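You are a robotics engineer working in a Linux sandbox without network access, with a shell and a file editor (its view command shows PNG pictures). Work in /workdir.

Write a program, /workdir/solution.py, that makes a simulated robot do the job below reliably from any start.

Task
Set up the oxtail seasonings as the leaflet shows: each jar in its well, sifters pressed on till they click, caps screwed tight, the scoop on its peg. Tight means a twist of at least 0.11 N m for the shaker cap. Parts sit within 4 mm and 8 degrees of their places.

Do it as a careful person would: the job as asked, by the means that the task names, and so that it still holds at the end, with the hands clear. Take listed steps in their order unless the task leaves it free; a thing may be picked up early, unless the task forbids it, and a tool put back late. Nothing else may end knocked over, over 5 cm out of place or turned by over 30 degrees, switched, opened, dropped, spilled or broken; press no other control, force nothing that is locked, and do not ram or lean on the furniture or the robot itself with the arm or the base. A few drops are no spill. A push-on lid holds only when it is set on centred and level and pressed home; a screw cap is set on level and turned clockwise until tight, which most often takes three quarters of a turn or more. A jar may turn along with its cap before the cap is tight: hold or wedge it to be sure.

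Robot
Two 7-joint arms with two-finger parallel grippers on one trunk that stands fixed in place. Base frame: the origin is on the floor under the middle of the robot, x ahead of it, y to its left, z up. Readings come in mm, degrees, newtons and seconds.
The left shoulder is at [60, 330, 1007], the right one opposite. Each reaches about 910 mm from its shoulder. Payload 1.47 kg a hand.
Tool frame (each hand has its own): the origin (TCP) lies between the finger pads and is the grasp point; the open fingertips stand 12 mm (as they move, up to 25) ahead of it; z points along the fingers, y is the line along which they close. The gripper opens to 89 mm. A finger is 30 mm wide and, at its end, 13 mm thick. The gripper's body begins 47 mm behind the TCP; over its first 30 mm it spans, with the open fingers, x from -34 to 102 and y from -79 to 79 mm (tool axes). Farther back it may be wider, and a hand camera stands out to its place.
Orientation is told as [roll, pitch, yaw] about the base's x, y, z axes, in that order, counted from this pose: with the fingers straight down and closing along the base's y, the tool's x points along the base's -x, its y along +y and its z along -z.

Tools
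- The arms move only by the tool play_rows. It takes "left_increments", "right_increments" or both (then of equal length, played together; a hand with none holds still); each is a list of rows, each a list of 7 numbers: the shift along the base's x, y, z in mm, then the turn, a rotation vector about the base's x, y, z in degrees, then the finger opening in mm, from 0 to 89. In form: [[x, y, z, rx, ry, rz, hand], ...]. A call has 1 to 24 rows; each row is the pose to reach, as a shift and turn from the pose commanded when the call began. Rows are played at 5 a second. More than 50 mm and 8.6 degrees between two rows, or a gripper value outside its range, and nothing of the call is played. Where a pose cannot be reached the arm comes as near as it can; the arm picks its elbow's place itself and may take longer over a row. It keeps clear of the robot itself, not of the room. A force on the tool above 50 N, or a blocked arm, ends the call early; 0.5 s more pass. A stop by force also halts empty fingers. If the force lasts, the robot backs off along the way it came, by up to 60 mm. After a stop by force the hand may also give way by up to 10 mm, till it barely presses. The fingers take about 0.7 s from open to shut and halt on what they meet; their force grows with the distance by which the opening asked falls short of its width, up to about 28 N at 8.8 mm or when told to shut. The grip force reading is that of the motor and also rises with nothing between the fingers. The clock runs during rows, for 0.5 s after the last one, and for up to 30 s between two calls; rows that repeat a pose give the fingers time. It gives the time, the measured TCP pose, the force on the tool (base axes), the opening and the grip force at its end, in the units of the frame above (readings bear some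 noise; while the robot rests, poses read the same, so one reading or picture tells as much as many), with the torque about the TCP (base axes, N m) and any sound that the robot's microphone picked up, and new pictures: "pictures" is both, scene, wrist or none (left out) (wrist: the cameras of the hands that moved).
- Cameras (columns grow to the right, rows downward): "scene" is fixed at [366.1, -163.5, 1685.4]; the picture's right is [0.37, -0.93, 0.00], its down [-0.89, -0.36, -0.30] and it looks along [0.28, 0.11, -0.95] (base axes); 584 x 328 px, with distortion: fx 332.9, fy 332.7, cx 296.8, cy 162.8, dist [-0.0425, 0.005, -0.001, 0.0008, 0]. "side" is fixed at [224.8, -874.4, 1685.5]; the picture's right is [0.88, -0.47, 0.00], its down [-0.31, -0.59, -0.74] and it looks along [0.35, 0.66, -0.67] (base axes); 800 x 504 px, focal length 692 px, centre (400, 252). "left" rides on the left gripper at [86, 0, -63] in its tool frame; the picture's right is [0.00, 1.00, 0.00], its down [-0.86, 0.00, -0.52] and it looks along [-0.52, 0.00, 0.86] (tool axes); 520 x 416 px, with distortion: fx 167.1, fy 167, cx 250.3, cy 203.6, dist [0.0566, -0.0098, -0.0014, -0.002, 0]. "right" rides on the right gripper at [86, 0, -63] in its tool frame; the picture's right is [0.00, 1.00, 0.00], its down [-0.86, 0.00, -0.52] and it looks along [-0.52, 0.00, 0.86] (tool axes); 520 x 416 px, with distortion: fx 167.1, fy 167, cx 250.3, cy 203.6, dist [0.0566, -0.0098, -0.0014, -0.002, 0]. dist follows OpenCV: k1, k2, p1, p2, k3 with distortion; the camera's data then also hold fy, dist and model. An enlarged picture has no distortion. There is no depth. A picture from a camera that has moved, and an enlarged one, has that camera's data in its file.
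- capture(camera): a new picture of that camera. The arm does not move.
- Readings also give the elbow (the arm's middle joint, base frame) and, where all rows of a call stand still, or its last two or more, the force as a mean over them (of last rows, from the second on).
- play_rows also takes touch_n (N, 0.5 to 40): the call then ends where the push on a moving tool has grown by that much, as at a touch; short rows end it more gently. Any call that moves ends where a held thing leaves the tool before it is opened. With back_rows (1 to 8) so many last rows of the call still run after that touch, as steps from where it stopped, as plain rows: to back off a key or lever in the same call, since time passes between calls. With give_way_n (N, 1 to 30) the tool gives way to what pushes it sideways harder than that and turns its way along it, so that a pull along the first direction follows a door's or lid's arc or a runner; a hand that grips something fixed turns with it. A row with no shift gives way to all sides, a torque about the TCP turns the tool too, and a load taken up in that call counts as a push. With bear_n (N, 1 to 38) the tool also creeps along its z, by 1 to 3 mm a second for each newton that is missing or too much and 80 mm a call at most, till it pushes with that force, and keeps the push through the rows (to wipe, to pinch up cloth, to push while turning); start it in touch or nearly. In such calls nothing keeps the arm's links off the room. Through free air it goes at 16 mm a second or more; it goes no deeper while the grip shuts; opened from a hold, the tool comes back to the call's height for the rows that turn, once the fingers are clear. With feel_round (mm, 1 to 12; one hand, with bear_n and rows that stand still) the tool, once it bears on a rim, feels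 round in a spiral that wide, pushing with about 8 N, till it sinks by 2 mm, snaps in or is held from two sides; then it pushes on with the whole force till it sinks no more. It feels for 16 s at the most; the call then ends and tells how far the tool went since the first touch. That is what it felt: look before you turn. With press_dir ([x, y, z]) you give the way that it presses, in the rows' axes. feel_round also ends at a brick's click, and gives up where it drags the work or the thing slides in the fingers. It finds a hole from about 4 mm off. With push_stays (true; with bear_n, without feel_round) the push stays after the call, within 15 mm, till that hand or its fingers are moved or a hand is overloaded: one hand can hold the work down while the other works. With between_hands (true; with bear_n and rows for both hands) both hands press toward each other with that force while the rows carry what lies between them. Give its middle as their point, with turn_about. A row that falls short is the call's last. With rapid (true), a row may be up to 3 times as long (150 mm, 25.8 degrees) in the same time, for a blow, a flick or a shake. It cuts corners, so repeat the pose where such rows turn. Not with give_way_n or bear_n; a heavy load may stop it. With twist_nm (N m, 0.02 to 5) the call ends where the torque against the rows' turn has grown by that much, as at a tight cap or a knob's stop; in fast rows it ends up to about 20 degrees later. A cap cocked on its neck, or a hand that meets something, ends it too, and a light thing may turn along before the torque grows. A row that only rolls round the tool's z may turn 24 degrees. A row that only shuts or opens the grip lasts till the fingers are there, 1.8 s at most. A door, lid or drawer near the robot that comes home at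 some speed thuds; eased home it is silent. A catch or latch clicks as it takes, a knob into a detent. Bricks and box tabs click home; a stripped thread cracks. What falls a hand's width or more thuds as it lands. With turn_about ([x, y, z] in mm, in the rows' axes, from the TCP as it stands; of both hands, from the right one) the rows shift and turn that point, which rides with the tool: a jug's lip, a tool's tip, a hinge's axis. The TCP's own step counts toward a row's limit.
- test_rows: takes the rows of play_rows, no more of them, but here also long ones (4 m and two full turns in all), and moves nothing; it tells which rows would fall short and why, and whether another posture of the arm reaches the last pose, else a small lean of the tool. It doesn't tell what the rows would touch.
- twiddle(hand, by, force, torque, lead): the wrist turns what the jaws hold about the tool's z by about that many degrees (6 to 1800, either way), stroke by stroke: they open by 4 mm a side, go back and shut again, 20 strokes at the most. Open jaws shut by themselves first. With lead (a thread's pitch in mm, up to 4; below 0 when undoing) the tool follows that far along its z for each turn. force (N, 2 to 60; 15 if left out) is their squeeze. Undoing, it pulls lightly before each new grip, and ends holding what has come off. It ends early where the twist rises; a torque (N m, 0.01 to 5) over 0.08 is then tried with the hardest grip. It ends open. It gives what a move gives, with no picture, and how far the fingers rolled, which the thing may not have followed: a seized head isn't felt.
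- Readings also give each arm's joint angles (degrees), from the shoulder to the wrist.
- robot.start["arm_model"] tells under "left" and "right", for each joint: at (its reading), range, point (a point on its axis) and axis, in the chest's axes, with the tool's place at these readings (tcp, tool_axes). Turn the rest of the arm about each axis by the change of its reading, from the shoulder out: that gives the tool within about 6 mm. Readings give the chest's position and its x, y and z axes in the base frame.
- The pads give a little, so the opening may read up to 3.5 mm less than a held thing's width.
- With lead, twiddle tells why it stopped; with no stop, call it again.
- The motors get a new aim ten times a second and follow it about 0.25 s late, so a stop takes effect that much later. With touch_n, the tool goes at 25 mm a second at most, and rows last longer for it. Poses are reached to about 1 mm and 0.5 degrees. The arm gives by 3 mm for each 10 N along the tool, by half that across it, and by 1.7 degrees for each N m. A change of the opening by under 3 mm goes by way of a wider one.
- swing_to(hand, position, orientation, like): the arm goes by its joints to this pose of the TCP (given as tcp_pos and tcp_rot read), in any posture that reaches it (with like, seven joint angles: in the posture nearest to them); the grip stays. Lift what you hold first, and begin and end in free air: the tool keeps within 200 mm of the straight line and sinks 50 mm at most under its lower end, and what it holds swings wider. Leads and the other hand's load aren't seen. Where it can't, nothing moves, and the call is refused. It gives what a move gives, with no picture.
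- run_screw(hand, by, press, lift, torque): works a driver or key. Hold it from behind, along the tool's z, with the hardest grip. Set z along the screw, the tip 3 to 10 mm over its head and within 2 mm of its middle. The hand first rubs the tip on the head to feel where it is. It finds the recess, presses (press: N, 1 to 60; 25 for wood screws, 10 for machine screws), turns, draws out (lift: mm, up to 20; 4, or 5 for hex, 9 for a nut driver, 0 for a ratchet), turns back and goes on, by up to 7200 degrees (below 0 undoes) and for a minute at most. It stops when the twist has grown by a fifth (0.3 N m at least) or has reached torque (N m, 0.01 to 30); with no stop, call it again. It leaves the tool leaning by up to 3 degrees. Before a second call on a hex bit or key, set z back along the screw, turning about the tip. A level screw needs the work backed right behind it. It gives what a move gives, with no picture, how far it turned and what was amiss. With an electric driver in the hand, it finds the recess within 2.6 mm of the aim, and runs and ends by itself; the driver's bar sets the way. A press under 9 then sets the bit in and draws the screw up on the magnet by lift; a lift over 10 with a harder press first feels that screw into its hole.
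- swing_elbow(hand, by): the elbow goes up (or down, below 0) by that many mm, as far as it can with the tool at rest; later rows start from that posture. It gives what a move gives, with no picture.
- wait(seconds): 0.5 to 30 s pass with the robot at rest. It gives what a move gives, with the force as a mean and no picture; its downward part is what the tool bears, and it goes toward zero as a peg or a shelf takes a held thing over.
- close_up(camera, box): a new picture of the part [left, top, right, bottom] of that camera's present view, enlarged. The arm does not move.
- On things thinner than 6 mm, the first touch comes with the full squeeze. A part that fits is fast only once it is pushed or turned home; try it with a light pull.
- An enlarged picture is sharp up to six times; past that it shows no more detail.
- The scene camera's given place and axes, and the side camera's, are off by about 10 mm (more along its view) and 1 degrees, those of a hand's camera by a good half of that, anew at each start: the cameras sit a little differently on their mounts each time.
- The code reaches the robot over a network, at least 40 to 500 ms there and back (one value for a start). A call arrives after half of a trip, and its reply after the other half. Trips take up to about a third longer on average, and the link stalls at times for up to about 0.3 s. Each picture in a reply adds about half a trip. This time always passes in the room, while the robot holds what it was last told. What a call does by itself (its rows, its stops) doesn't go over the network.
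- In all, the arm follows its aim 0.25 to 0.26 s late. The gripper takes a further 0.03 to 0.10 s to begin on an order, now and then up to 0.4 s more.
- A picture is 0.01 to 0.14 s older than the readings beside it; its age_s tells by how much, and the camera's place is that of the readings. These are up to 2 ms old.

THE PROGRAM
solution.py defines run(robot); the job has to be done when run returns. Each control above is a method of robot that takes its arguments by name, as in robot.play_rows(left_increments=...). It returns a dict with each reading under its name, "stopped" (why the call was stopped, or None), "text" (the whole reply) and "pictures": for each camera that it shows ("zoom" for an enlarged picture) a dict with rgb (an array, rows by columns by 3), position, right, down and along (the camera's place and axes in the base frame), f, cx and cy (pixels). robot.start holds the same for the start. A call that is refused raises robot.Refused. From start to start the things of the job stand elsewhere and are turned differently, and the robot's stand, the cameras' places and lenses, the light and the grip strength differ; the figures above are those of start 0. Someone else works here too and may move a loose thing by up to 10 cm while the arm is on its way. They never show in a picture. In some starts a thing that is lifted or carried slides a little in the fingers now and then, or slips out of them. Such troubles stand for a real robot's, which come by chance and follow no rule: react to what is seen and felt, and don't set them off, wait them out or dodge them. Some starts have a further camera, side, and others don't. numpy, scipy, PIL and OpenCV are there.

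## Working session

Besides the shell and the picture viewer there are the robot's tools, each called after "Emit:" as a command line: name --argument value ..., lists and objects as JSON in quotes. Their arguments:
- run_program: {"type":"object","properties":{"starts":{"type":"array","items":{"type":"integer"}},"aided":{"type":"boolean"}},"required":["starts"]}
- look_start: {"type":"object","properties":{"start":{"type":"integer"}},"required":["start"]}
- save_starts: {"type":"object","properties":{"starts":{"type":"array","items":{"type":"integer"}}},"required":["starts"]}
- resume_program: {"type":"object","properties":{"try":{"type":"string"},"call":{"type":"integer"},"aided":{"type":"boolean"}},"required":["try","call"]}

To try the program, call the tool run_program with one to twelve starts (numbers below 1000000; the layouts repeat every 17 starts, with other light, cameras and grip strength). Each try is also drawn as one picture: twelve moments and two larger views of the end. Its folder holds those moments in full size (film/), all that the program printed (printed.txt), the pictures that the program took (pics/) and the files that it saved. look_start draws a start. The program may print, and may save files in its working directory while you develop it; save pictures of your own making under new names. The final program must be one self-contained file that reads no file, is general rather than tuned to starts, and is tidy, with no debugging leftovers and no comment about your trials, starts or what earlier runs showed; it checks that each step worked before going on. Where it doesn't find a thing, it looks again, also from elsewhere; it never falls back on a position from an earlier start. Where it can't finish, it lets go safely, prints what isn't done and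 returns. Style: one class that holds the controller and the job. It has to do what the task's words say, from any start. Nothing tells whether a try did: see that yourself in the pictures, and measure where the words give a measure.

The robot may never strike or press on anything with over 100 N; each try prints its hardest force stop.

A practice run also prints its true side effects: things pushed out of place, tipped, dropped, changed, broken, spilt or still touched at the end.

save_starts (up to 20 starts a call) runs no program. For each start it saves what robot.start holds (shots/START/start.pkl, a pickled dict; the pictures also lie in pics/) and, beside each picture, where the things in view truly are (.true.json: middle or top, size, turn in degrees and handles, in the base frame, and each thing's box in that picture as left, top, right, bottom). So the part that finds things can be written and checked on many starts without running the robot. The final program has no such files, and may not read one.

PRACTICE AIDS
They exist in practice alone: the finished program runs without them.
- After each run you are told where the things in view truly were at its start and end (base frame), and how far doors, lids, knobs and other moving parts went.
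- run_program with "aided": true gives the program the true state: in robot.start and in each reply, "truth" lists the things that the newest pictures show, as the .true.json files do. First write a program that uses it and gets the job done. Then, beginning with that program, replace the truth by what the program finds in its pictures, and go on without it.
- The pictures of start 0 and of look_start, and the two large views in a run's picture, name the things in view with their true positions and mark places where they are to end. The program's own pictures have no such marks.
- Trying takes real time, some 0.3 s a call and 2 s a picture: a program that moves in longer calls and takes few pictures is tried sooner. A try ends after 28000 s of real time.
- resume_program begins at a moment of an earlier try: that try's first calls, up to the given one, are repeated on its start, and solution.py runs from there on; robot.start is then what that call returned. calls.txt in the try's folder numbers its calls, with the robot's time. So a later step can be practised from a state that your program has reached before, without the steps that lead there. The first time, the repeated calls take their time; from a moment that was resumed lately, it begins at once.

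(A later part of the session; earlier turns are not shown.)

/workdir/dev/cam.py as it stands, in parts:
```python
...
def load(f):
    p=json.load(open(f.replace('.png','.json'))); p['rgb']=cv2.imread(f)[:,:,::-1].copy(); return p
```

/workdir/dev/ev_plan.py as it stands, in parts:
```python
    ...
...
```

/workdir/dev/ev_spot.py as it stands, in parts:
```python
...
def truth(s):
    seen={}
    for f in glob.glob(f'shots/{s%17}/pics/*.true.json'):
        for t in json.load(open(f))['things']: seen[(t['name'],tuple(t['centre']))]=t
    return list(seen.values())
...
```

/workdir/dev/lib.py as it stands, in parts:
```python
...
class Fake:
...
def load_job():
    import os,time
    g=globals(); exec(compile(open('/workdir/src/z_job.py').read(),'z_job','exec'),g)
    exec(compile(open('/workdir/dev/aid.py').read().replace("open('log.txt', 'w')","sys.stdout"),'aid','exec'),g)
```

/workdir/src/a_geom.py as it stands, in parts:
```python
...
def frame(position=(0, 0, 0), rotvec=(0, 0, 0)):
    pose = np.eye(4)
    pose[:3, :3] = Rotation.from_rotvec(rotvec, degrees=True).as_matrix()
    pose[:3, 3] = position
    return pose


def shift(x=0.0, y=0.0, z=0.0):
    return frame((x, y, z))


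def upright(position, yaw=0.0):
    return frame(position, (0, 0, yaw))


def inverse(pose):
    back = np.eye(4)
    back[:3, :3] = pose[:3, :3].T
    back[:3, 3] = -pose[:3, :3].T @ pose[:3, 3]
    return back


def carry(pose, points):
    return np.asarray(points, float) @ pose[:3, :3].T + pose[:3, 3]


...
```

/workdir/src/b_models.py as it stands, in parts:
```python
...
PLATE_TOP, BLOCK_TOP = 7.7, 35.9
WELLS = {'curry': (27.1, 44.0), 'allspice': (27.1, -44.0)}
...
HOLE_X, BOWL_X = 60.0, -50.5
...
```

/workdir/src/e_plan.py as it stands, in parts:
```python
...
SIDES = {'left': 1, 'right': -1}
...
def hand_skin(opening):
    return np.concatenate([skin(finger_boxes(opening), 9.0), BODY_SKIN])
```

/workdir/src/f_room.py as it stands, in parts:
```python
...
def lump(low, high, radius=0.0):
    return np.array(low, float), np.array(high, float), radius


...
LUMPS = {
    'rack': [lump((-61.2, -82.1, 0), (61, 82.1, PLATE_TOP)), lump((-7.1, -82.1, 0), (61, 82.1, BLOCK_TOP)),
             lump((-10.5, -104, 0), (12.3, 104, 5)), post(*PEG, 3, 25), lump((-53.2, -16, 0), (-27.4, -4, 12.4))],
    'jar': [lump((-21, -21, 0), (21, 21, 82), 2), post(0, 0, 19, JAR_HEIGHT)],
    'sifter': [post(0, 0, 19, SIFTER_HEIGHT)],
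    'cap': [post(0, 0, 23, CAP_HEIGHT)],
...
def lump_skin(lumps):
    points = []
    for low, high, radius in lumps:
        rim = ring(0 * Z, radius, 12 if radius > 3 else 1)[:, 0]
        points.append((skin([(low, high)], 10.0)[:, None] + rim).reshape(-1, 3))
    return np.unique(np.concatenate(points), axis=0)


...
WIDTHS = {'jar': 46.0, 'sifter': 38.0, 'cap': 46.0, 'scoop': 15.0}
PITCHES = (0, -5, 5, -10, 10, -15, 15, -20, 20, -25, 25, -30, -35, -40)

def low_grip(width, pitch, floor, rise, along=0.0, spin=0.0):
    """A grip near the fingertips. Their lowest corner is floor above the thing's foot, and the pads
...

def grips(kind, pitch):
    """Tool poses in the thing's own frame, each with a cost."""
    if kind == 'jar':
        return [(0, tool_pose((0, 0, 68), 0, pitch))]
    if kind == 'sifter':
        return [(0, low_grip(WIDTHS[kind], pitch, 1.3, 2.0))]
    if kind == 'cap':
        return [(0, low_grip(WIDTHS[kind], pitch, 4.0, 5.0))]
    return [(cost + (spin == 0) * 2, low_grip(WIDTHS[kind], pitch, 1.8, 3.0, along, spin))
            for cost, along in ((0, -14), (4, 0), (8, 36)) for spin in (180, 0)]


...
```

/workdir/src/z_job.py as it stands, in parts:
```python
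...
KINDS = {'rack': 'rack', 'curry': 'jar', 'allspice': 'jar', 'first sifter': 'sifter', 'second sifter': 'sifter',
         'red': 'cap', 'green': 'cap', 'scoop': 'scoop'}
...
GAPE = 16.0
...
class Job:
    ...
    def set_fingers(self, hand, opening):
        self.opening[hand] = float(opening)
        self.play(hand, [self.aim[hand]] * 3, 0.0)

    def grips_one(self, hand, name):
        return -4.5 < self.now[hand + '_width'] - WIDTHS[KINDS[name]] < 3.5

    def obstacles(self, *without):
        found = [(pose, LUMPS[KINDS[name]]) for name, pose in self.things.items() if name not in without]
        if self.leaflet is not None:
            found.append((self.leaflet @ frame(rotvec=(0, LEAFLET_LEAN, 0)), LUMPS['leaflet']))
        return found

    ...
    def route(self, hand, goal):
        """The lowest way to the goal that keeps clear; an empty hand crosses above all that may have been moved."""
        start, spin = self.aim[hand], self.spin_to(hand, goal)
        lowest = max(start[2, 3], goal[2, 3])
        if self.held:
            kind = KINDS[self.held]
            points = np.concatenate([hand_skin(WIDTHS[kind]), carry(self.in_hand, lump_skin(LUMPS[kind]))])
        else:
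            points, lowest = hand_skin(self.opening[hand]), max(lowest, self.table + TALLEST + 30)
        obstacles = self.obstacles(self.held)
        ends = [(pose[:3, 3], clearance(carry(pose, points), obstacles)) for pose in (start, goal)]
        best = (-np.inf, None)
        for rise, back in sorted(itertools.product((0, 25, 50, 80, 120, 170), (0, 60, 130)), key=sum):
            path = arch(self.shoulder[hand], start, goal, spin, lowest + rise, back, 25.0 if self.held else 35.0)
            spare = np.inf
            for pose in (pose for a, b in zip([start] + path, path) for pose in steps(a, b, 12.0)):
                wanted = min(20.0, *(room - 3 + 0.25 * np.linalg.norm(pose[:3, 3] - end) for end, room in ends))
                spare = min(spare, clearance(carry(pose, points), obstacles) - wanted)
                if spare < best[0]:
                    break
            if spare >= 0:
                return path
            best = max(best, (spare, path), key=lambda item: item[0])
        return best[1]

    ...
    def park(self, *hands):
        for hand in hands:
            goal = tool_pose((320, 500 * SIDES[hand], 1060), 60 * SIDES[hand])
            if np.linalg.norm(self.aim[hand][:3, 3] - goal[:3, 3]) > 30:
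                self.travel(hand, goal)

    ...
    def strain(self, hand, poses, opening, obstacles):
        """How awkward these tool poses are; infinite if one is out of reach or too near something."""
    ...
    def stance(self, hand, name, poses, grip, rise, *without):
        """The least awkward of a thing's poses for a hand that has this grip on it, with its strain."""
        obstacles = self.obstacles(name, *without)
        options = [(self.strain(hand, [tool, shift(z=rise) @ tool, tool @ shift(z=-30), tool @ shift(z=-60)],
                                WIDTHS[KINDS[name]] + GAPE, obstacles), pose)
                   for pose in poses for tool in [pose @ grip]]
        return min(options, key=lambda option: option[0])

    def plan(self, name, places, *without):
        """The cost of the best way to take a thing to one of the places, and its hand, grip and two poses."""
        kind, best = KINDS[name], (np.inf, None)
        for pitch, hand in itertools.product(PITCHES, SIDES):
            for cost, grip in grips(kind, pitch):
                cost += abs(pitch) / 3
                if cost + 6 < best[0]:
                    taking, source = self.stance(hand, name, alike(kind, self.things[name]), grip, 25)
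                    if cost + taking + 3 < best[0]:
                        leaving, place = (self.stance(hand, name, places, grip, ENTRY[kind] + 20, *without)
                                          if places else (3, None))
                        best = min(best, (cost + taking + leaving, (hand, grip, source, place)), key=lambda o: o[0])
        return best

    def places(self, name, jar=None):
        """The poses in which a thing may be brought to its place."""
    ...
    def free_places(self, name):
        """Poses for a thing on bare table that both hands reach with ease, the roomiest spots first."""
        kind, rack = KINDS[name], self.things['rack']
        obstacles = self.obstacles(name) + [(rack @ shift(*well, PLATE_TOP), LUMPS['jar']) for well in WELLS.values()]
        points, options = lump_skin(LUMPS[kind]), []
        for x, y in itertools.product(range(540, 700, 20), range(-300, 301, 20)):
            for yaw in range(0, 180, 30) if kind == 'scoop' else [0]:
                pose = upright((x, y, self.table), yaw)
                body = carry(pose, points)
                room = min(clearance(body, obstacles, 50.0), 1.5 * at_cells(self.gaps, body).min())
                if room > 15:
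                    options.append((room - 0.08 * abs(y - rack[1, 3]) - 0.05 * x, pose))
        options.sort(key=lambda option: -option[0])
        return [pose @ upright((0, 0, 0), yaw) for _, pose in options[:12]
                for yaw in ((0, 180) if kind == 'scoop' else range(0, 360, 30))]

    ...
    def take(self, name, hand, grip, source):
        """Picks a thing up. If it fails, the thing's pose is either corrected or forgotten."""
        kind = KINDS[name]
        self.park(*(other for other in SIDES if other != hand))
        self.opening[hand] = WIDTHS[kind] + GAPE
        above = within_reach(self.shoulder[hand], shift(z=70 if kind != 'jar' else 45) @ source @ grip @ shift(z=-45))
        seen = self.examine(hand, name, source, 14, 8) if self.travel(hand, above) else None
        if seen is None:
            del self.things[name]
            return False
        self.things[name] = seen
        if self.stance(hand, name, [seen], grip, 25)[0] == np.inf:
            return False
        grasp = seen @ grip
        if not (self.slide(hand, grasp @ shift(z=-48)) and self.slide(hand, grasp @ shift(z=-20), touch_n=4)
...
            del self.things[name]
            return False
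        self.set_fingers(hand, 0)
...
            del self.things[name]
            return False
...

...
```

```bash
                and self.slide(hand, shift(z=4) @ grasp, touch_n=4) and self.slide(hand, grasp, trust=0.4, touch_n=4)):
            self.back_off(hand)
            del self.things[name]
            return False
        self.set_fingers(hand, 0)
        if not self.grips_one(hand, name):
            self.set_fingers(hand, WIDTHS[kind] + GAPE)
            self.back_off(hand)
            del self.things[name]
            return False
        self.held, self.in_hand = name, inverse(self.tool(hand)) @ self.things.pop(name)
        self.in_hand[1, 3] = 0
        self.slide(hand, shift(z=25) @ self.aim[hand], 9.0)
        return self.still_holds(hand)

    def still_holds(self, hand):
        if self.held and not self.grips_one(hand, self.held):
            self.held = None
            self.slide(hand, shift(z=40) @ self.aim[hand], trust=1.0)
            self.opening[hand] = OPEN
        return self.held is not None

    def height_over(self, hand, place):
        return (self.tool(hand) @ self.in_hand)[2, 3] - place[2, 3]

    def lower(self, hand, place, entry, push):
        """Brings the held thing down on a place until it touches; False if it was lost on the way."""
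        def over(height):
            return shift(z=height) @ place @ inverse(self.in_hand)

        self.travel(hand, within_reach(self.shoulder[hand], over(entry + 28)))
        if self.still_holds(hand):
            self.slide(hand, over(entry + 18))
        if self.still_holds(hand):
            self.measure_held(hand)
        for height in (entry + 11, entry + 4):
            if self.still_holds(hand):
                self.slide(hand, over(height))
        if self.still_holds(hand):
            self.sounds = ''
            self.slide(hand, over(-7), 4.0, touch_n=push)
        return self.still_holds(hand)

    def feel_in(self, hand, force):
        """Feels round for the way in and pushes home, then takes the push off again."""
        self.play(hand, [self.aim[hand]] * 3, bear_n=force, feel_round=6, press_dir=DOWN)
        if self.now[hand + '_force'][2] > 2:
            self.play(hand, [shift(z=min(self.now[hand + '_force'][2] / 1.6, 15)) @ self.aim[hand]] * 3)

    def let_go(self, hand):
        """Opens the fingers and backs off; gives the pose in which the thing was left."""
        left = self.tool(hand) @ self.in_hand
        self.set_fingers(hand, WIDTHS[KINDS[self.held]] + GAPE - 4)
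        self.held = None
        self.back_off(hand)
        return left

    def confirm(self, hand, name, place):
        """Notes a thing as placed if a picture shows it within 3 mm and 5 degrees of its place."""
        place = upright(place[:3, 3], heading(place[:3, 0]))
        pose = self.examine(hand, name, place, 6, 6)
        if pose is None:
            return False
        self.things[name] = pose
        return np.linalg.norm(pose[:3, 3] - place[:3, 3]) < 3 and np.linalg.norm(turn_between(pose, place)) < 5

    def set_down(self, hand, place):
        name = self.held
        if self.lower(hand, place, 0, 3):
            self.let_go(hand)
            self.confirm(hand, name, place)

    def put_aside(self, name):
        """Moves a thing to a free spot from which it can be taken better."""
        _, plan = self.plan(name, self.free_places(name))
        if plan is None or plan[3] is None:
            return False
        hand, grip, source, place = plan
        if self.take(name, hand, grip, source):
            self.set_down(hand, place)
        return True

    # ------------------------------------------------------------ the steps

    def seat_jar(self, hand, place):
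        name = self.held
        if not self.lower(hand, place, ENTRY['jar'], 6):
            return False
        if self.height_over(hand, place) > 4:
            self.feel_in(hand, 8)
        self.let_go(hand)
        return self.confirm(hand, name, place)

    def seat_sifter(self, hand, place):
        name = self.held
        if not self.lower(hand, place, ENTRY['sifter'], 3):
            return False
        if not self.sounds:
            self.feel_in(hand, 20)
        self.let_go(hand)
        return self.confirm(hand, name, place) and bool(self.sounds)

    def seat_cap(self, hand, place):
        name = self.held
        if not self.lower(hand, place, ENTRY['cap'], 3):
            return False
        if self.height_over(hand, place) > 4:
            self.feel_in(hand, 5)
        self.let_go(hand)
        return self.confirm(hand, name, place)

    def seat_scoop(self, hand, place):
        if not self.lower(hand, place, ENTRY['scoop'], 3):
            return False
        self.let_go(hand)
        return self.confirm(hand, 'scoop', place)

    def put(self, name, jar=None):
        """Takes a thing to its place, trying again from wherever it ends up."""
        seat = dict(jar=self.seat_jar, sifter=self.seat_sifter, cap=self.seat_cap, scoop=self.seat_scoop)[KINDS[name]]
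        for _ in range(6):
            if self.missing():
                self.survey()
            if name not in self.things:
                continue
            _, plan = self.plan(name, self.places(name, jar), *self.cargo(jar))
            if plan is None:
                if not self.put_aside(name):
                    return False
                continue
            hand, grip, source, place = plan
            if self.take(name, hand, grip, source) and seat(hand, place):
                self.placed.add(name)
                return True
        return False

    def strokes(self, cap):
        """The hand, the grip and the spins of the best clockwise stroke on a cap."""
        best, obstacles = (-np.inf, None), self.obstacles(*self.cargo(cap))
        for hand, pitch in itertools.product(SIDES, (0, -5, -10, -15, -20, -25)):
            grip, centre = grips('cap', pitch)[0][1], self.things[cap][:3, 3]
            middle = heading(centre - self.shoulder[hand]) + 180
            spins = [middle]
            while len(spins) < 21 and all(self.strain(hand, [upright(centre, spin) @ grip], 46 + GAPE, obstacles) < 14
                                          for spin in (spins[0] + 6, spins[-1] - 6)):
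                spins = [spins[0] + 6] + spins + [spins[-1] - 6]
            merit = len(spins) - abs(pitch) / 8 + 2 * (self.aim[hand][0, 3] > 400)
            if len(spins) > 4 and merit > best[0]:
                best = (merit, (hand, grip, spins))
        return best[1]

    def screw_tight(self, cap):
        """Turns a cap that sits on its neck, stroke by stroke, until it twice refuses to go on."""
        plan = self.strokes(cap)
        if plan is None:
            return False
        hand, grip, spins = plan
        centre = self.things[cap][:3, 3]

        def at(spin, sunk):
            return upright(centre - sunk * Z, spin) @ grip

        self.park(*(other for other in SIDES if other != hand))
        self.opening[hand] = WIDTHS['cap'] + GAPE - 2
        if not (self.travel(hand, at(spins[0], 0) @ shift(z=-50)) and self.slide(hand, at(spins[0], 0) @ shift(z=-25))
                and self.slide(hand, at(spins[0], 0), touch_n=4)):
            return False
        turned, refusals = 0.0, 0
        while turned < 1100 and refusals < 2:
            self.set_fingers(hand, 0)
            if not self.grips_one(hand, cap):
                break
            way = spins[1:] if not refusals else np.arange(spins[0] - 2, spins[0] - 41, -2)
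            free = self.follow(hand, [at(spin, 1.5 + (spins[0] - spin) / 120) for spin in way], 0.0, twist_nm=0.25)
            stroke = (spins[0] - tool_angles(self.tool(hand))[0] + 20) % 360 - 20
            turned += stroke
            refusals = 0 if free else refusals + 1
            self.set_fingers(hand, WIDTHS['cap'] + GAPE - 2)
            if refusals < 2:
                self.follow(hand, [at(spin, 0) for spin in spins[::-1] if spin > spins[0] - stroke] or [at(spins[0], 0)])
        self.set_fingers(hand, WIDTHS['cap'] + GAPE - 2)
        self.back_off(hand)
        seen = self.examine(hand, cap, shift(z=CAP_TIGHT - CAP_LOOSE) @ self.things[cap], 6, 0, 3.0)
        if seen is not None:
            self.things[cap] = seen
        return refusals == 2 and turned > 200 and seen is not None

    def clear_the_way(self):
        """Moves forward those things that no hand could take once the jars stand in the rack; gives the jars' order."""
        def blocked(name, jars):
            loose = dict(self.things)
            self.things.update({jar: self.places(jar)[0] for jar in jars})
            cost = self.plan(name, None)[0]
            self.things = loose
            return cost

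        for name in SEARCH_ORDER:
            if KINDS[name] != 'jar' and name in self.things and blocked(name, WELLS) > blocked(name, ()) + 12:
                self.put_aside(name)
        if self.missing():
            self.survey()
        return min(itertools.permutations(WELLS), key=lambda jars: blocked(jars[0], ()) + blocked(jars[1], jars[:1]))

    def work(self):
        """Does the steps in their order; gives what is left undone, if anything."""
        if not self.get_bearings():
            return 'everything: the rack was not found'
        if not self.survey():
            return 'everything: not found: ' + ', '.join(self.missing())
        for jar in self.clear_the_way():
            if not self.put(jar):
                return f'the {jar} jar in its well, and all later steps'
        for jar in WELLS:
            sifter = min((name for name in KINDS if KINDS[name] == 'sifter' and name not in self.placed),
                         key=lambda name: self.plan(name, self.places(name, jar), jar)[0] if name in self.things else 0)
            if not self.put(sifter, jar):
                return f'the sifter on the {jar} jar, and all later steps'
        for jar, cap in CAP_OF.items():
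            if not (self.put(cap, jar) and self.screw_tight(cap)):
                return f'the {cap} cap tight on the {jar} jar, and all later steps'
        if not self.put('scoop'):
            return 'the scoop on its peg'
        return None

    def run(self):
        undone = self.work()
        self.park(*SIDES)
        print('Not done: ' + undone if undone else 'All steps are done.')


def run(robot):
    Job(robot).run()
E
cat > dev/aid.py <<'E'


import pickle, time, traceback
LOG = open('log.txt', 'w')
PICS = []
def log(*a):
    print(' '.join(map(str, a)).replace(', ', ','), file=LOG, flush=True)
def r1(v): return (np.round(np.asarray(v, float), 1) + 0.0).tolist()
TRUE = {'square curry jar': 'jar', 'square allspice jar': 'jar', 'sifter': 'sifter', 'shaker cap': 'cap', 'measuring scoop': 'scoop'}
MID = {'jar': 50.3, 'sifter': 4.4, 'cap': 11.4, 'scoop': 9}
def off(truth, name, pose):
    """estimate minus truth"""
    if pose is None or not truth: return ''
    k = KINDS[name]; c = carry(pose, MID[k] * Z)
    T = [t for t in truth if TRUE.get(t['name']) == k]
    if not T: return 'no truth'
    t = min(T, key=lambda t: np.linalg.norm(c - t['centre']))
    return f"off{r1(c - t['centre'])} yaw{wrap(heading(pose[:3,0]) - t['yaw'], MODELS[k]['period'] or 1e-3):.0f} tilt{tilt_of(pose):.0f}/{t['tilt']}"
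class Spy:
    def __init__(self, robot): self.r = robot; self.start = robot.start; self.Refused = robot.Refused; self.truth = robot.start.get('truth'); self.n = 0
    def __getattr__(self, k):
        def call(**a):
            out = getattr(self.r, k)(**a); self.truth = out.get('truth'); self.n += 1; return out
        return call
def save(): pickle.dump(PICS, open('pics.pkl', 'wb'))
_fit, _polish = fit_standing, polish
LAST = {}
def polish(*a, **k):
    out = _polish(*a, **k); LAST['pose'], LAST['share'] = out; return out
def short(v):
    if isinstance(v, np.ndarray) and v.shape == (4, 4): return str(np.round(v[:3, 3]).astype(int).tolist())
    if isinstance(v, (str, int, float, bool, np.bool_, type(None))): return str(v)
    return '.'
def traced(name):
    def method(self, *a, **k):
        log(f'>{name}', *map(short, a), f"@{getattr(self.robot, 'n', 0)}")
        out = getattr(super(Aid, self), name)(*a, **k)
        if out is False or name in ('calibrate_hand', 'screw_tight'): log(f'<{name}', short(out))
        return out
    return method
class Aid(Job):
    def play(self, hand, poses, trust=1.0, **options):
        ok = super().play(hand, poses, trust, **options)
        n = self.now; t = self.tool(hand); goal = poses[-1]
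        err = np.r_[t[:3,3]-goal[:3,3], np.linalg.norm(turn_between(goal,t))]
        flag = not ok or n.get('heard') or options.keys() - {'touch_n'} or np.linalg.norm(err) > 6 or np.linalg.norm(n[hand + '_force']) > 4.5
        log('  !' if flag else '  .', f"{n['time']:.0f}s #{self.robot.n} {hand[0]} n{len(poses)} {options or ''} at{r1(t[:3,3])} a{np.round(tool_angles(t)).astype(int).tolist()} e{r1(err)} F{r1(n.get(hand+'_mean force', n[hand+'_force']))} T{n[hand+'_torque']} w{n[hand+'_width']}",
            (n['stopped'] or '').split('): ')[-1][:40], *[f'{k[-12:]}={v}' for k, v in n.items() if k not in self.robot.start and k not in ('stopped', 'text') and 'allow a turn' not in k and 'mean force' not in k and 'stopped' not in k])
        return ok
    def look(self, camera, centre=None, radius=0.0):
        v = super().look(camera, centre, radius)
        PICS.append(dict(camera=camera, things=dict(self.things), held=self.held, in_hand=self.in_hand, truth=self.robot.truth, time=self.now['time'], radius=radius,
                         pic=dict(rgb=v['rgb'].astype(np.uint8)), **{k: v[k] for k in v if k in ('pose', 'f', 'centre', 'tool', 'screens')}))
        return v
    def examine(self, camera, name, guess, *a):
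        pose = super().examine(camera, name, guess, *a)
        PICS[-1].update(name=name, guess=guess, args=a, fit=LAST['pose'], share=LAST['share'], ok=pose is not None)
        log(f'  p{len(PICS) - 1} examine', camera, name, f"{LAST['share']:.2f}", 'moved', r1((LAST['pose'] - guess)[:3, 3]), off(self.robot.truth, name, LAST['pose']), '' if pose is not None else 'REJECTED')
        return pose
    def measure_held(self, hand):
        before = self.in_hand
        out = super().measure_held(hand); d = self.debug; tool = PICS[-1]['tool']
        PICS[-1].update(name=self.held, fit=tool @ self.in_hand, guess=tool @ before)
        log(f'  p{len(PICS) - 1} held', out, f'{d[0]:.2f}', r1(d[2][:3, 3]), f'free {d[1]:.2f}', r1(d[3][:3, 3]), f'{tilt_of(d[3]):.0f}', 'prior', off(self.robot.truth, self.held, tool @ before), 'now', off(self.robot.truth, self.held, tool @ self.in_hand))
        return out
    def take(self, name, hand, grip, source):
        log('>take', name, hand, np.round(tool_angles(source @ grip)).tolist(), r1(grip[:3, 3]), f'@{self.robot.n}')
        out = super().take(name, hand, grip, source)
        if not out: log('<take False')
        return out
    def calibrate_hand(self, hand):
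        out = super().calibrate_hand(hand); c = self.correction[hand]
        log('calibrated', hand, out, r1(c[:3, 3]), np.round(turn_between(np.eye(4), c), 2).tolist(), [(r1(p[:3, 3]), round(heading(p[:3, 0]), 2)) for p in self.racks.values()][-1:])
        return out
for _n in ('put', 'put_aside', 'survey', 'screw_tight', 'confirm', 'feel_in', 'lower'): setattr(Aid, _n, traced(_n))
def run(robot):
    try: Aid(Spy(robot)).run()
    finally: save()
E
cat > dev/log.sh <<'E'
#!/bin/bash
# log.sh RUN START [all]: the log without the routine moves
f=$(ls -d /workdir/runs/$1_start$2 | tail -1)
if [ -z "$3" ]; then grep -v '^  \.' $f/log.txt; else cat $f/log.txt; fi | cut -c1-230
E
chmod +x dev/log.sh
cat > /tmp/t.py <<'E'
exec(open('/workdir/dev/lib.py').read()); load_job()
exec(open('/workdir/dev/ev_spot.py').read().split('\n',1)[1].split("if __name__")[0])
R=pickle.load(open('tmp/racks.pkl','rb'))
for s in range(17):
    j=Job(Fake(s)); rk,lf,d=R[s]; j.things={'rack':upright((694,rk[1,3]+d[1],740))}; j.leaflet=shift(*d)@lf
    si=['first sifter','second sifter']; ca=['red','green']
    for t in truth(s):
        n={'square curry jar':'curry','square allspice jar':'allspice','measuring scoop':'scoop'}.get(t['name']) or (si.pop() if t['name']=='sifter' and si else ca.pop() if t['name']=='shaker cap' and ca else None)
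        if n: j.things[n]=upright((*t['centre'][:2],740),t['yaw'])
    out=[]; t0=time.time()
    def aside(name):
        c,p=j.plan(name,j.free_places(name))
        if p is None or p[3] is None: out.append(f'!!NOASIDE {name}'); return False
        j.things[name]=p[3]; out.append(f'aside {name[:5]} {c:.0f} {p[3][:2,3]}'); return True
    j.put_aside=aside; j.survey=lambda:1
    if j.missing(): print(s,'missing',j.missing()); continue
    for name,jar in [(n,None) for n in j.clear_the_way()]+[('first sifter','curry'),('second sifter','allspice'),('red','curry'),('green','allspice'),('scoop',None)]:
        c,p=j.plan(name,j.places(name,jar),*j.cargo(jar))
        if p is None: aside(name); c,p=j.plan(name,j.places(name,jar),*j.cargo(jar))
        if p is None: out.append(f'!!FAIL {name}'); j.things[name]=j.places(name,jar)[0]
        else: out.append(f'{name[:3]} {p[0][0]}{tool_angles(p[1])[1]:.0f}:{c:.0f}'); j.things[name]=p[3]
        j.placed.add(name)
        if KINDS[name]=='cap': h,g,sp=j.strokes(name); out.append(f'({h[0]}{tool_angles(g)[1]:.0f},{len(sp)})')
    print(s,' '.join(out),f'{time.time()-t0:.0f}s')
E
cp /tmp/t.py dev/ev_plan.py; python3 dev/ev_plan.py
```

```text
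0 all l-35:20 cur l-15:15 fir r-15:11 sec r-25:23 red l-15:11 (l-20,21) gre r-5:8 (r-5,21) aside scoop 13 [540. -40.] !!FAIL scoop 13s
1 aside scoop 32 [ 540. -240.] cur l-5:8 all l-10:14 fir l-5:8 sec l-10:10 red l-5:8 (l0,21) gre l-10:9 (l-15,21) aside scoop 6 [540.  60.] !!FAIL scoop 15s
2 cur l-5:8 all l-10:14 fir r-25:14 sec r-35:18 red l-5:8 (l0,21) gre r-15:11 (l-15,21) aside scoop 6 [540.  60.] !!FAIL scoop 16s
3 cur l0:6 all l-5:8 fir l-20:13 sec r-30:16 red l-30:17 (l0,21) gre l-5:8 (l0,21) aside scoop 6 [540. 160.] !!FAIL scoop 14s
4 cur l0:6 all l-15:12 fir l-15:14 sec l-10:9 red l-15:11 (l0,21) gre r-20:13 (l-5,21) aside scoop 6 [540. 100.] !!FAIL scoop 15s
5 all l-30:17 cur l0:6 fir r-35:18 sec l-5:12 red l-10:9 (l0,21) gre l-10:9 (l-5,21) aside scoop 6 [540. 120.] !!FAIL scoop 12s
6 aside secon 19 [540. 120.] cur l-10:10 all l-20:16 fir l-10:9 sec r-10:9 red r-20:13 (l-10,21) gre r-10:9 (r-15,21) aside scoop 6 [540.  20.] !!FAIL scoop 18s
7 cur l-15:12 all l-25:21 fir r-15:11 sec r-5:8 red r-15:11 (l-20,21) gre r-5:8 (r-5,21) !!NOASIDE scoop !!FAIL scoop 7s
8 cur l0:6 all l-15:12 fir l-20:13 sec l-10:9 red l-5:8 (l0,21) gre l-10:9 (l-5,21) !!NOASIDE scoop !!FAIL scoop 8s
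9 cur l-15:12 all r-10:10 fir r-15:11 sec r-5:8 red r-15:11 (l-20,21) gre r-5:8 (r-5,21) aside scoop 8 [540. -40.] !!FAIL scoop 12s
10 cur l-5:9 all l-25:15 fir r-30:16 sec l-10:10 red l-5:8 (l0,21) gre l-15:11 (r-25,21) aside scoop 6 [540.  60.] !!FAIL scoop 14s
11 cur l-5:8 all l-10:14 fir r-25:15 sec r-20:13 red l-5:8 (l0,21) gre r-15:11 (l-15,21) aside scoop 6 [540.  60.] !!FAIL scoop 13s
12 cur l-15:12 all r-10:10 fir r-15:11 sec r-5:8 red r-15:11 (l-20,21) gre r-5:8 (r-5,21) aside scoop 6 [540. -40.] !!FAIL scoop 11s
13 cur l-5:8 all l-15:15 fir r-25:14 sec l-15:11 red r-25:14 (l0,21) gre r-15:11 (l-15,21) aside scoop 16 [540.  60.] !!FAIL scoop 12s
14 aside first 20 [540. -40.] cur l-5:8 all l-25:15 fir l-5:8 sec l-10:9 red l-10:9 (l0,21) gre r-15:11 (l-15,21) aside scoop 8 [540.  60.] !!FAIL scoop 13s
15 cur l-5:8 all l-10:14 fir r-25:15 sec r-15:12 red r-25:14 (l0,21) gre l-10:10 (l-15,21) aside scoop 9 [540.  60.] !!FAIL scoop 13s
16 cur l-15:12 all l-25:20 fir l-15:11 sec r-10:11 red l-15:11 (l-20,21) gre r-5:8 (r-5,21) aside scoop 6 [540. -40.] !!FAIL scoop 12s
```

```bash
cd /workdir && cat > /tmp/t.py <<'E'
exec(open('/workdir/dev/lib.py').read()); load_job()
exec(open('/workdir/dev/ev_spot.py').read().split('\n',1)[1].split("if __name__")[0])
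R=pickle.load(open('tmp/racks.pkl','rb'))
print([(s,*[(t['centre'][:2],t['yaw']) for t in truth(s) if 'scoop' in t['name']][:1]) for s in range(17)])
for s in (1,7,8,13):
    j=Job(Fake(s)); rk,lf,d=R[s]; j.things={'rack':upright((694,rk[1,3]+d[1],740))}; j.leaflet=shift(*d)@lf
    t=[t for t in truth(s) if 'scoop' in t['name']][0]; P=j.things['scoop']=upright((*t['centre'][:2],740),t['yaw'])
    for jars in (0,1):
        if jars: j.things.update({k:j.places(k)[0] for k in WELLS})
        O=j.obstacles('scoop'); res={}
        for h in SIDES:
          for p in PITCHES:
            for key,G,w in [('handle',[low_grip(15,p,3,3,a,sp) for a in(-14,0,18,36,52) for sp in(0,180)],31),('bowl',[low_grip(36,p,3,4,BOWL_X,sp+k) for sp in(0,180) for k in(-24,-12,0,12,24)],50)]+[(f'roll{r}',[upright((a,0,8))@frame(rotvec=q*r*X)@low_grip(15,p,-4,3,0,sp) for a in(-14,0,18,36,52) for sp in(0,180) for q in(-1,1)],31) for r in (8,16)]:
                for g in G:
                    T=P@g; c=j.strain(h,[T,shift(z=25)@T,T@shift(z=-30),T@shift(z=-60)],w,O)+abs(p)/3
                    res[key]=min(res.get(key,(np.inf,)),(round(c,1),h[0],p))
        print(s,jars,'leaf',j.leaflet[:2,3],res)
E
python3 /tmp/t.py 2>&1 | sed 's/np.float64//g'
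```

```text
[(0, ([736.0, 124.0], 165.0)), (1, ([802.0, -16.0], -65.0)), (2, ([570.0, 51.0], -86.0)), (3, ([657.0, -22.0], 128.0)), (4, ([716.0, 354.0], 79.0)), (5, ([710.0, -76.0], 93.0)), (6, ([563.0, -21.0], -71.0)), (7, ([825.0, -59.0], -76.0)), (8, ([813.0, 11.0], 75.0)), (9, ([730.0, 235.0], -158.0)), (10, ([677.0, 277.0], 98.0)), (11, ([596.0, -67.0], -22.0)), (12, ([665.0, 186.0], 22.0)), (13, ([758.0, 170.0], 109.0)), (14, ([712.0, 238.0], -171.0)), (15, ([790.0, 231.0], 32.0)), (16, ([600.0, 112.0], -130.0))]
1 0 leaf [882.5  84.5] {'handle': ((27.1), 'l', -40), 'bowl': (inf,), 'roll8': ((27.9), 'l', -40), 'roll16': ((20.4), 'l', -30)}
1 1 leaf [882.5  84.5] {'handle': (inf,), 'bowl': (inf,), 'roll8': (inf,), 'roll16': (inf,)}
7 0 leaf [900.  -60.5] {'handle': (inf,), 'bowl': ((21.2), 'l', -40), 'roll8': (inf,), 'roll16': (inf,)}
7 1 leaf [900.  -60.5] {'handle': (inf,), 'bowl': (inf,), 'roll8': (inf,), 'roll16': (inf,)}
8 0 leaf [903.5 113. ] {'handle': (inf,), 'bowl': ((13.0), 'r', -30), 'roll8': (inf,), 'roll16': ((14.7), 'r', -35)}
8 1 leaf [903.5 113. ] {'handle': (inf,), 'bowl': ((13.0), 'r', -30), 'roll8': (inf,), 'roll16': ((14.7), 'r', -35)}
13 0 leaf [844.  107.5] {'handle': ((3.0), 'l', 0), 'bowl': (inf,), 'roll8': ((3.0), 'l', 0), 'roll16': ((3.0), 'l', 0)}
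13 1 leaf [844.  107.5] {'handle': ((3.7), 'l', 0), 'bowl': (inf,), 'roll8': ((3.8), 'l', 0), 'roll16': ((4.0), 'l', 0)}
```

```bash
cd /workdir && python3 - <<'E'
s=open('src/f_room.py').read()
s=s.replace("lump((-61.2, -82.1, 0), (61, 82.1, PLATE_TOP))","lump((-61.2, -82.1, 0), (61, 82.1, PLATE_TOP - 5))").replace("lump((-53.2, -16, 0), (-27.4, -4, 12.4))","lump((-53.2, -13, 0), (-27.4, -7, 10))")
s=s.replace("-30, -35, -40)","-30, -35, -40, -45, -50)")
s=s.replace('''def grips(kind, pitch):
    """Tool poses in the thing's own frame, each with a cost."""''','''def grips(kind, pitch, makeshift=False):
    """Tool poses in the thing's own frame, each with a cost. Makeshift ones only serve to move it aside."""''')
s=s.replace('''    return [(cost + (spin == 0) * 2, low_grip(WIDTHS[kind], pitch, 1.8, 3.0, along, spin))
            for cost, along in ((0, -14), (4, 0), (8, 36)) for spin in (180, 0)]
''','''    found = [(cost + (spin == 0) * 2, low_grip(WIDTHS[kind], pitch, 3.0, 2.5, along, spin))
             for cost, along in ((0, -12.5), (2, 32)) for spin in (180, 0)]
    if makeshift:
        found += [(3 + abs(skew) / 12, low_grip(BOWL_WIDTH, pitch, 3.0, 4.0, BOWL_X, spin + skew))
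                  for spin in (180, 0) for skew in (0, -12, 12, -24, 24)]
    return found


def width_at(kind, grip):
    """How wide a thing is between the pads of this grip."""
    return BOWL_WIDTH if kind == 'scoop' and carry(grip, 24 * Z)[0] < -32 else WIDTHS[kind]
''').replace("PITCHES =","BOWL_WIDTH = 36.0\nPITCHES =")
open('src/f_room.py','w').write(s)
s=open('src/z_job.py').read()
s=s.replace('''    def grips_one(self, hand, name):
        return -4.5 < self.now[hand + '_width'] - WIDTHS[KINDS[name]] < 3.5
''','''    def closed_on(self, hand, width):
        return -4.5 < self.now[hand + '_width'] - width < 3.5

    def held_width(self):
        return width_at(KINDS[self.held], inverse(self.in_hand))
''')
s=s.replace("""            kind = KINDS[self.held]
            points = np.concatenate([hand_skin(WIDTHS[kind]), carry(self.in_hand, lump_skin(LUMPS[kind]))])
""","""            load = carry(self.in_hand, lump_skin(LUMPS[KINDS[self.held]]))
            points = np.concatenate([hand_skin(self.held_width()), load])
""")
s=s.replace('''        obstacles = self.obstacles(name, *without)
        options = [(self.strain(hand, [tool, shift(z=rise) @ tool, tool @ shift(z=-30), tool @ shift(z=-60)],
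                                WIDTHS[KINDS[name]] + GAPE, obstacles), pose)
                   for pose in poses for tool in [pose @ grip]]
''','''        obstacles = self.obstacles(name, *without)
        options = [(self.strain(hand, [tool, shift(z=rise) @ tool, tool @ shift(z=-30), tool @ shift(z=-60)],
                                width_at(KINDS[name], grip) + GAPE, obstacles), pose)
                   for pose in poses for tool in [pose @ grip]]
''')
s=s.replace("def plan(self, name, places, *without):","def plan(self, name, places, *without, makeshift=False):").replace("in grips(kind, pitch):","in grips(kind, pitch, makeshift):")
s=s.replace("- 0.05 * x, pose","- 0.08 * abs(x - 590), pose")
s=s.replace('''        kind = KINDS[name]
        self.park(*(other for other in SIDES if other != hand))
        self.opening[hand] = WIDTHS[kind] + GAPE
''','''        kind = KINDS[name]
        width = width_at(kind, grip)
        self.park(*(other for other in SIDES if other != hand))
        self.opening[hand] = width + GAPE
''').replace("""        if not self.grips_one(hand, name):
            self.set_fingers(hand, WIDTHS[kind] + GAPE)""","""        if not self.closed_on(hand, width):
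            self.set_fingers(hand, width + GAPE)""").replace("""        self.in_hand[1, 3] = 0
""","""        self.in_hand[1, 3] -= carry(self.in_hand, carry(grip, 24 * Z) * (width != BOWL_WIDTH, 0, 1)
                                    + (width == BOWL_WIDTH) * BOWL_X * X)[1] if kind == 'scoop' else self.in_hand[1, 3]
""").replace("not self.grips_one(hand, self.held)","not self.closed_on(hand, self.held_width())").replace("WIDTHS[KINDS[self.held]] + GAPE - 4","self.held_width() + GAPE - 4").replace("not self.grips_one(hand, cap)","not self.closed_on(hand, WIDTHS['cap'])")
s=s.replace("""        self.held, self.in_hand = name, inverse(self.tool(hand)) @ self.things.pop(name)
        self.in_hand[1, 3] -= carry(self.in_hand, carry(grip, 24 * Z) * (width != BOWL_WIDTH, 0, 1)
                                    + (width == BOWL_WIDTH) * BOWL_X * X)[1] if kind == 'scoop' else self.in_hand[1, 3]
""","""        self.held, self.in_hand = name, inverse(self.tool(hand)) @ self.things.pop(name)
        self.in_hand[1] = inverse(grip)[1]
        self.in_hand[:3, :3] = Rotation.from_matrix(self.in_hand[:3, :3]).as_matrix()
""")
s=s.replace("self.plan(name, self.free_places(name))","self.plan(name, self.free_places(name), makeshift=True)").replace("cost = self.plan(name, None)[0]","cost = self.plan(name, None, makeshift=True)[0]")
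open('src/z_job.py','w').write(s)
E
sed -i 's/c,p=j.plan(name,j.free_places(name))/c,p=j.plan(name,j.free_places(name),makeshift=True)/; s/{tool_angles(p\[1\])\[1\]:.0f}:{c:.0f}/{tool_angles(p[1])[1]:.0f}:{c:.0f}{(round(p[1][0,3]),round(tool_angles(p[3]@p[1])[2])) if name=="scoop" else ""}/' dev/ev_plan.py; python3 dev/ev_plan.py | sed -E 's/(cur|all|fir|sec|red|gre) [lr][-0-9]*:([0-9]|1[0-9]) //g; s/\([lr][-0-9]*,21\) //g'
```

```text
0 all l-35:20 sec r-25:23 sco l-5:25(-10, 6) 7s
1 aside scoop 29 [ 580. -240.] sco r5:20(-10, -6) 7s
2 sco l5:18(-10, -6) 6s
3 sco l-5:20(-10, 6) 6s
4 sco l5:18(-10, -6) 8s
5 aside scoop 6 [560. 120.] sco l5:19(-10, -6) 10s
6 aside secon 19 [560. 120.] sco l5:18(-10, -6) 9s
7 aside scoop 29 [540. -80.] all l-25:21 sco l5:18(-10, -6) 8s
8 aside scoop 21 [560. 100.] sco l5:19(-10, -6) 9s
9 sco l-5:22(-10, 6) 4s
10 sco l5:18(-10, -6) 7s
11 sco l5:18(-10, -6) 7s
12 sco l5:18(-10, -6) 6s
13 aside scoop 10 [560.  60.] sco l5:18(-10, -6) 12s
14 aside first 20 [560. -40.] sco l-5:21(-10, 6) 7s
15 sco l-25:30(30, -7) 8s
16 all l-25:20 sco l5:18(-10, -6) 7s
```

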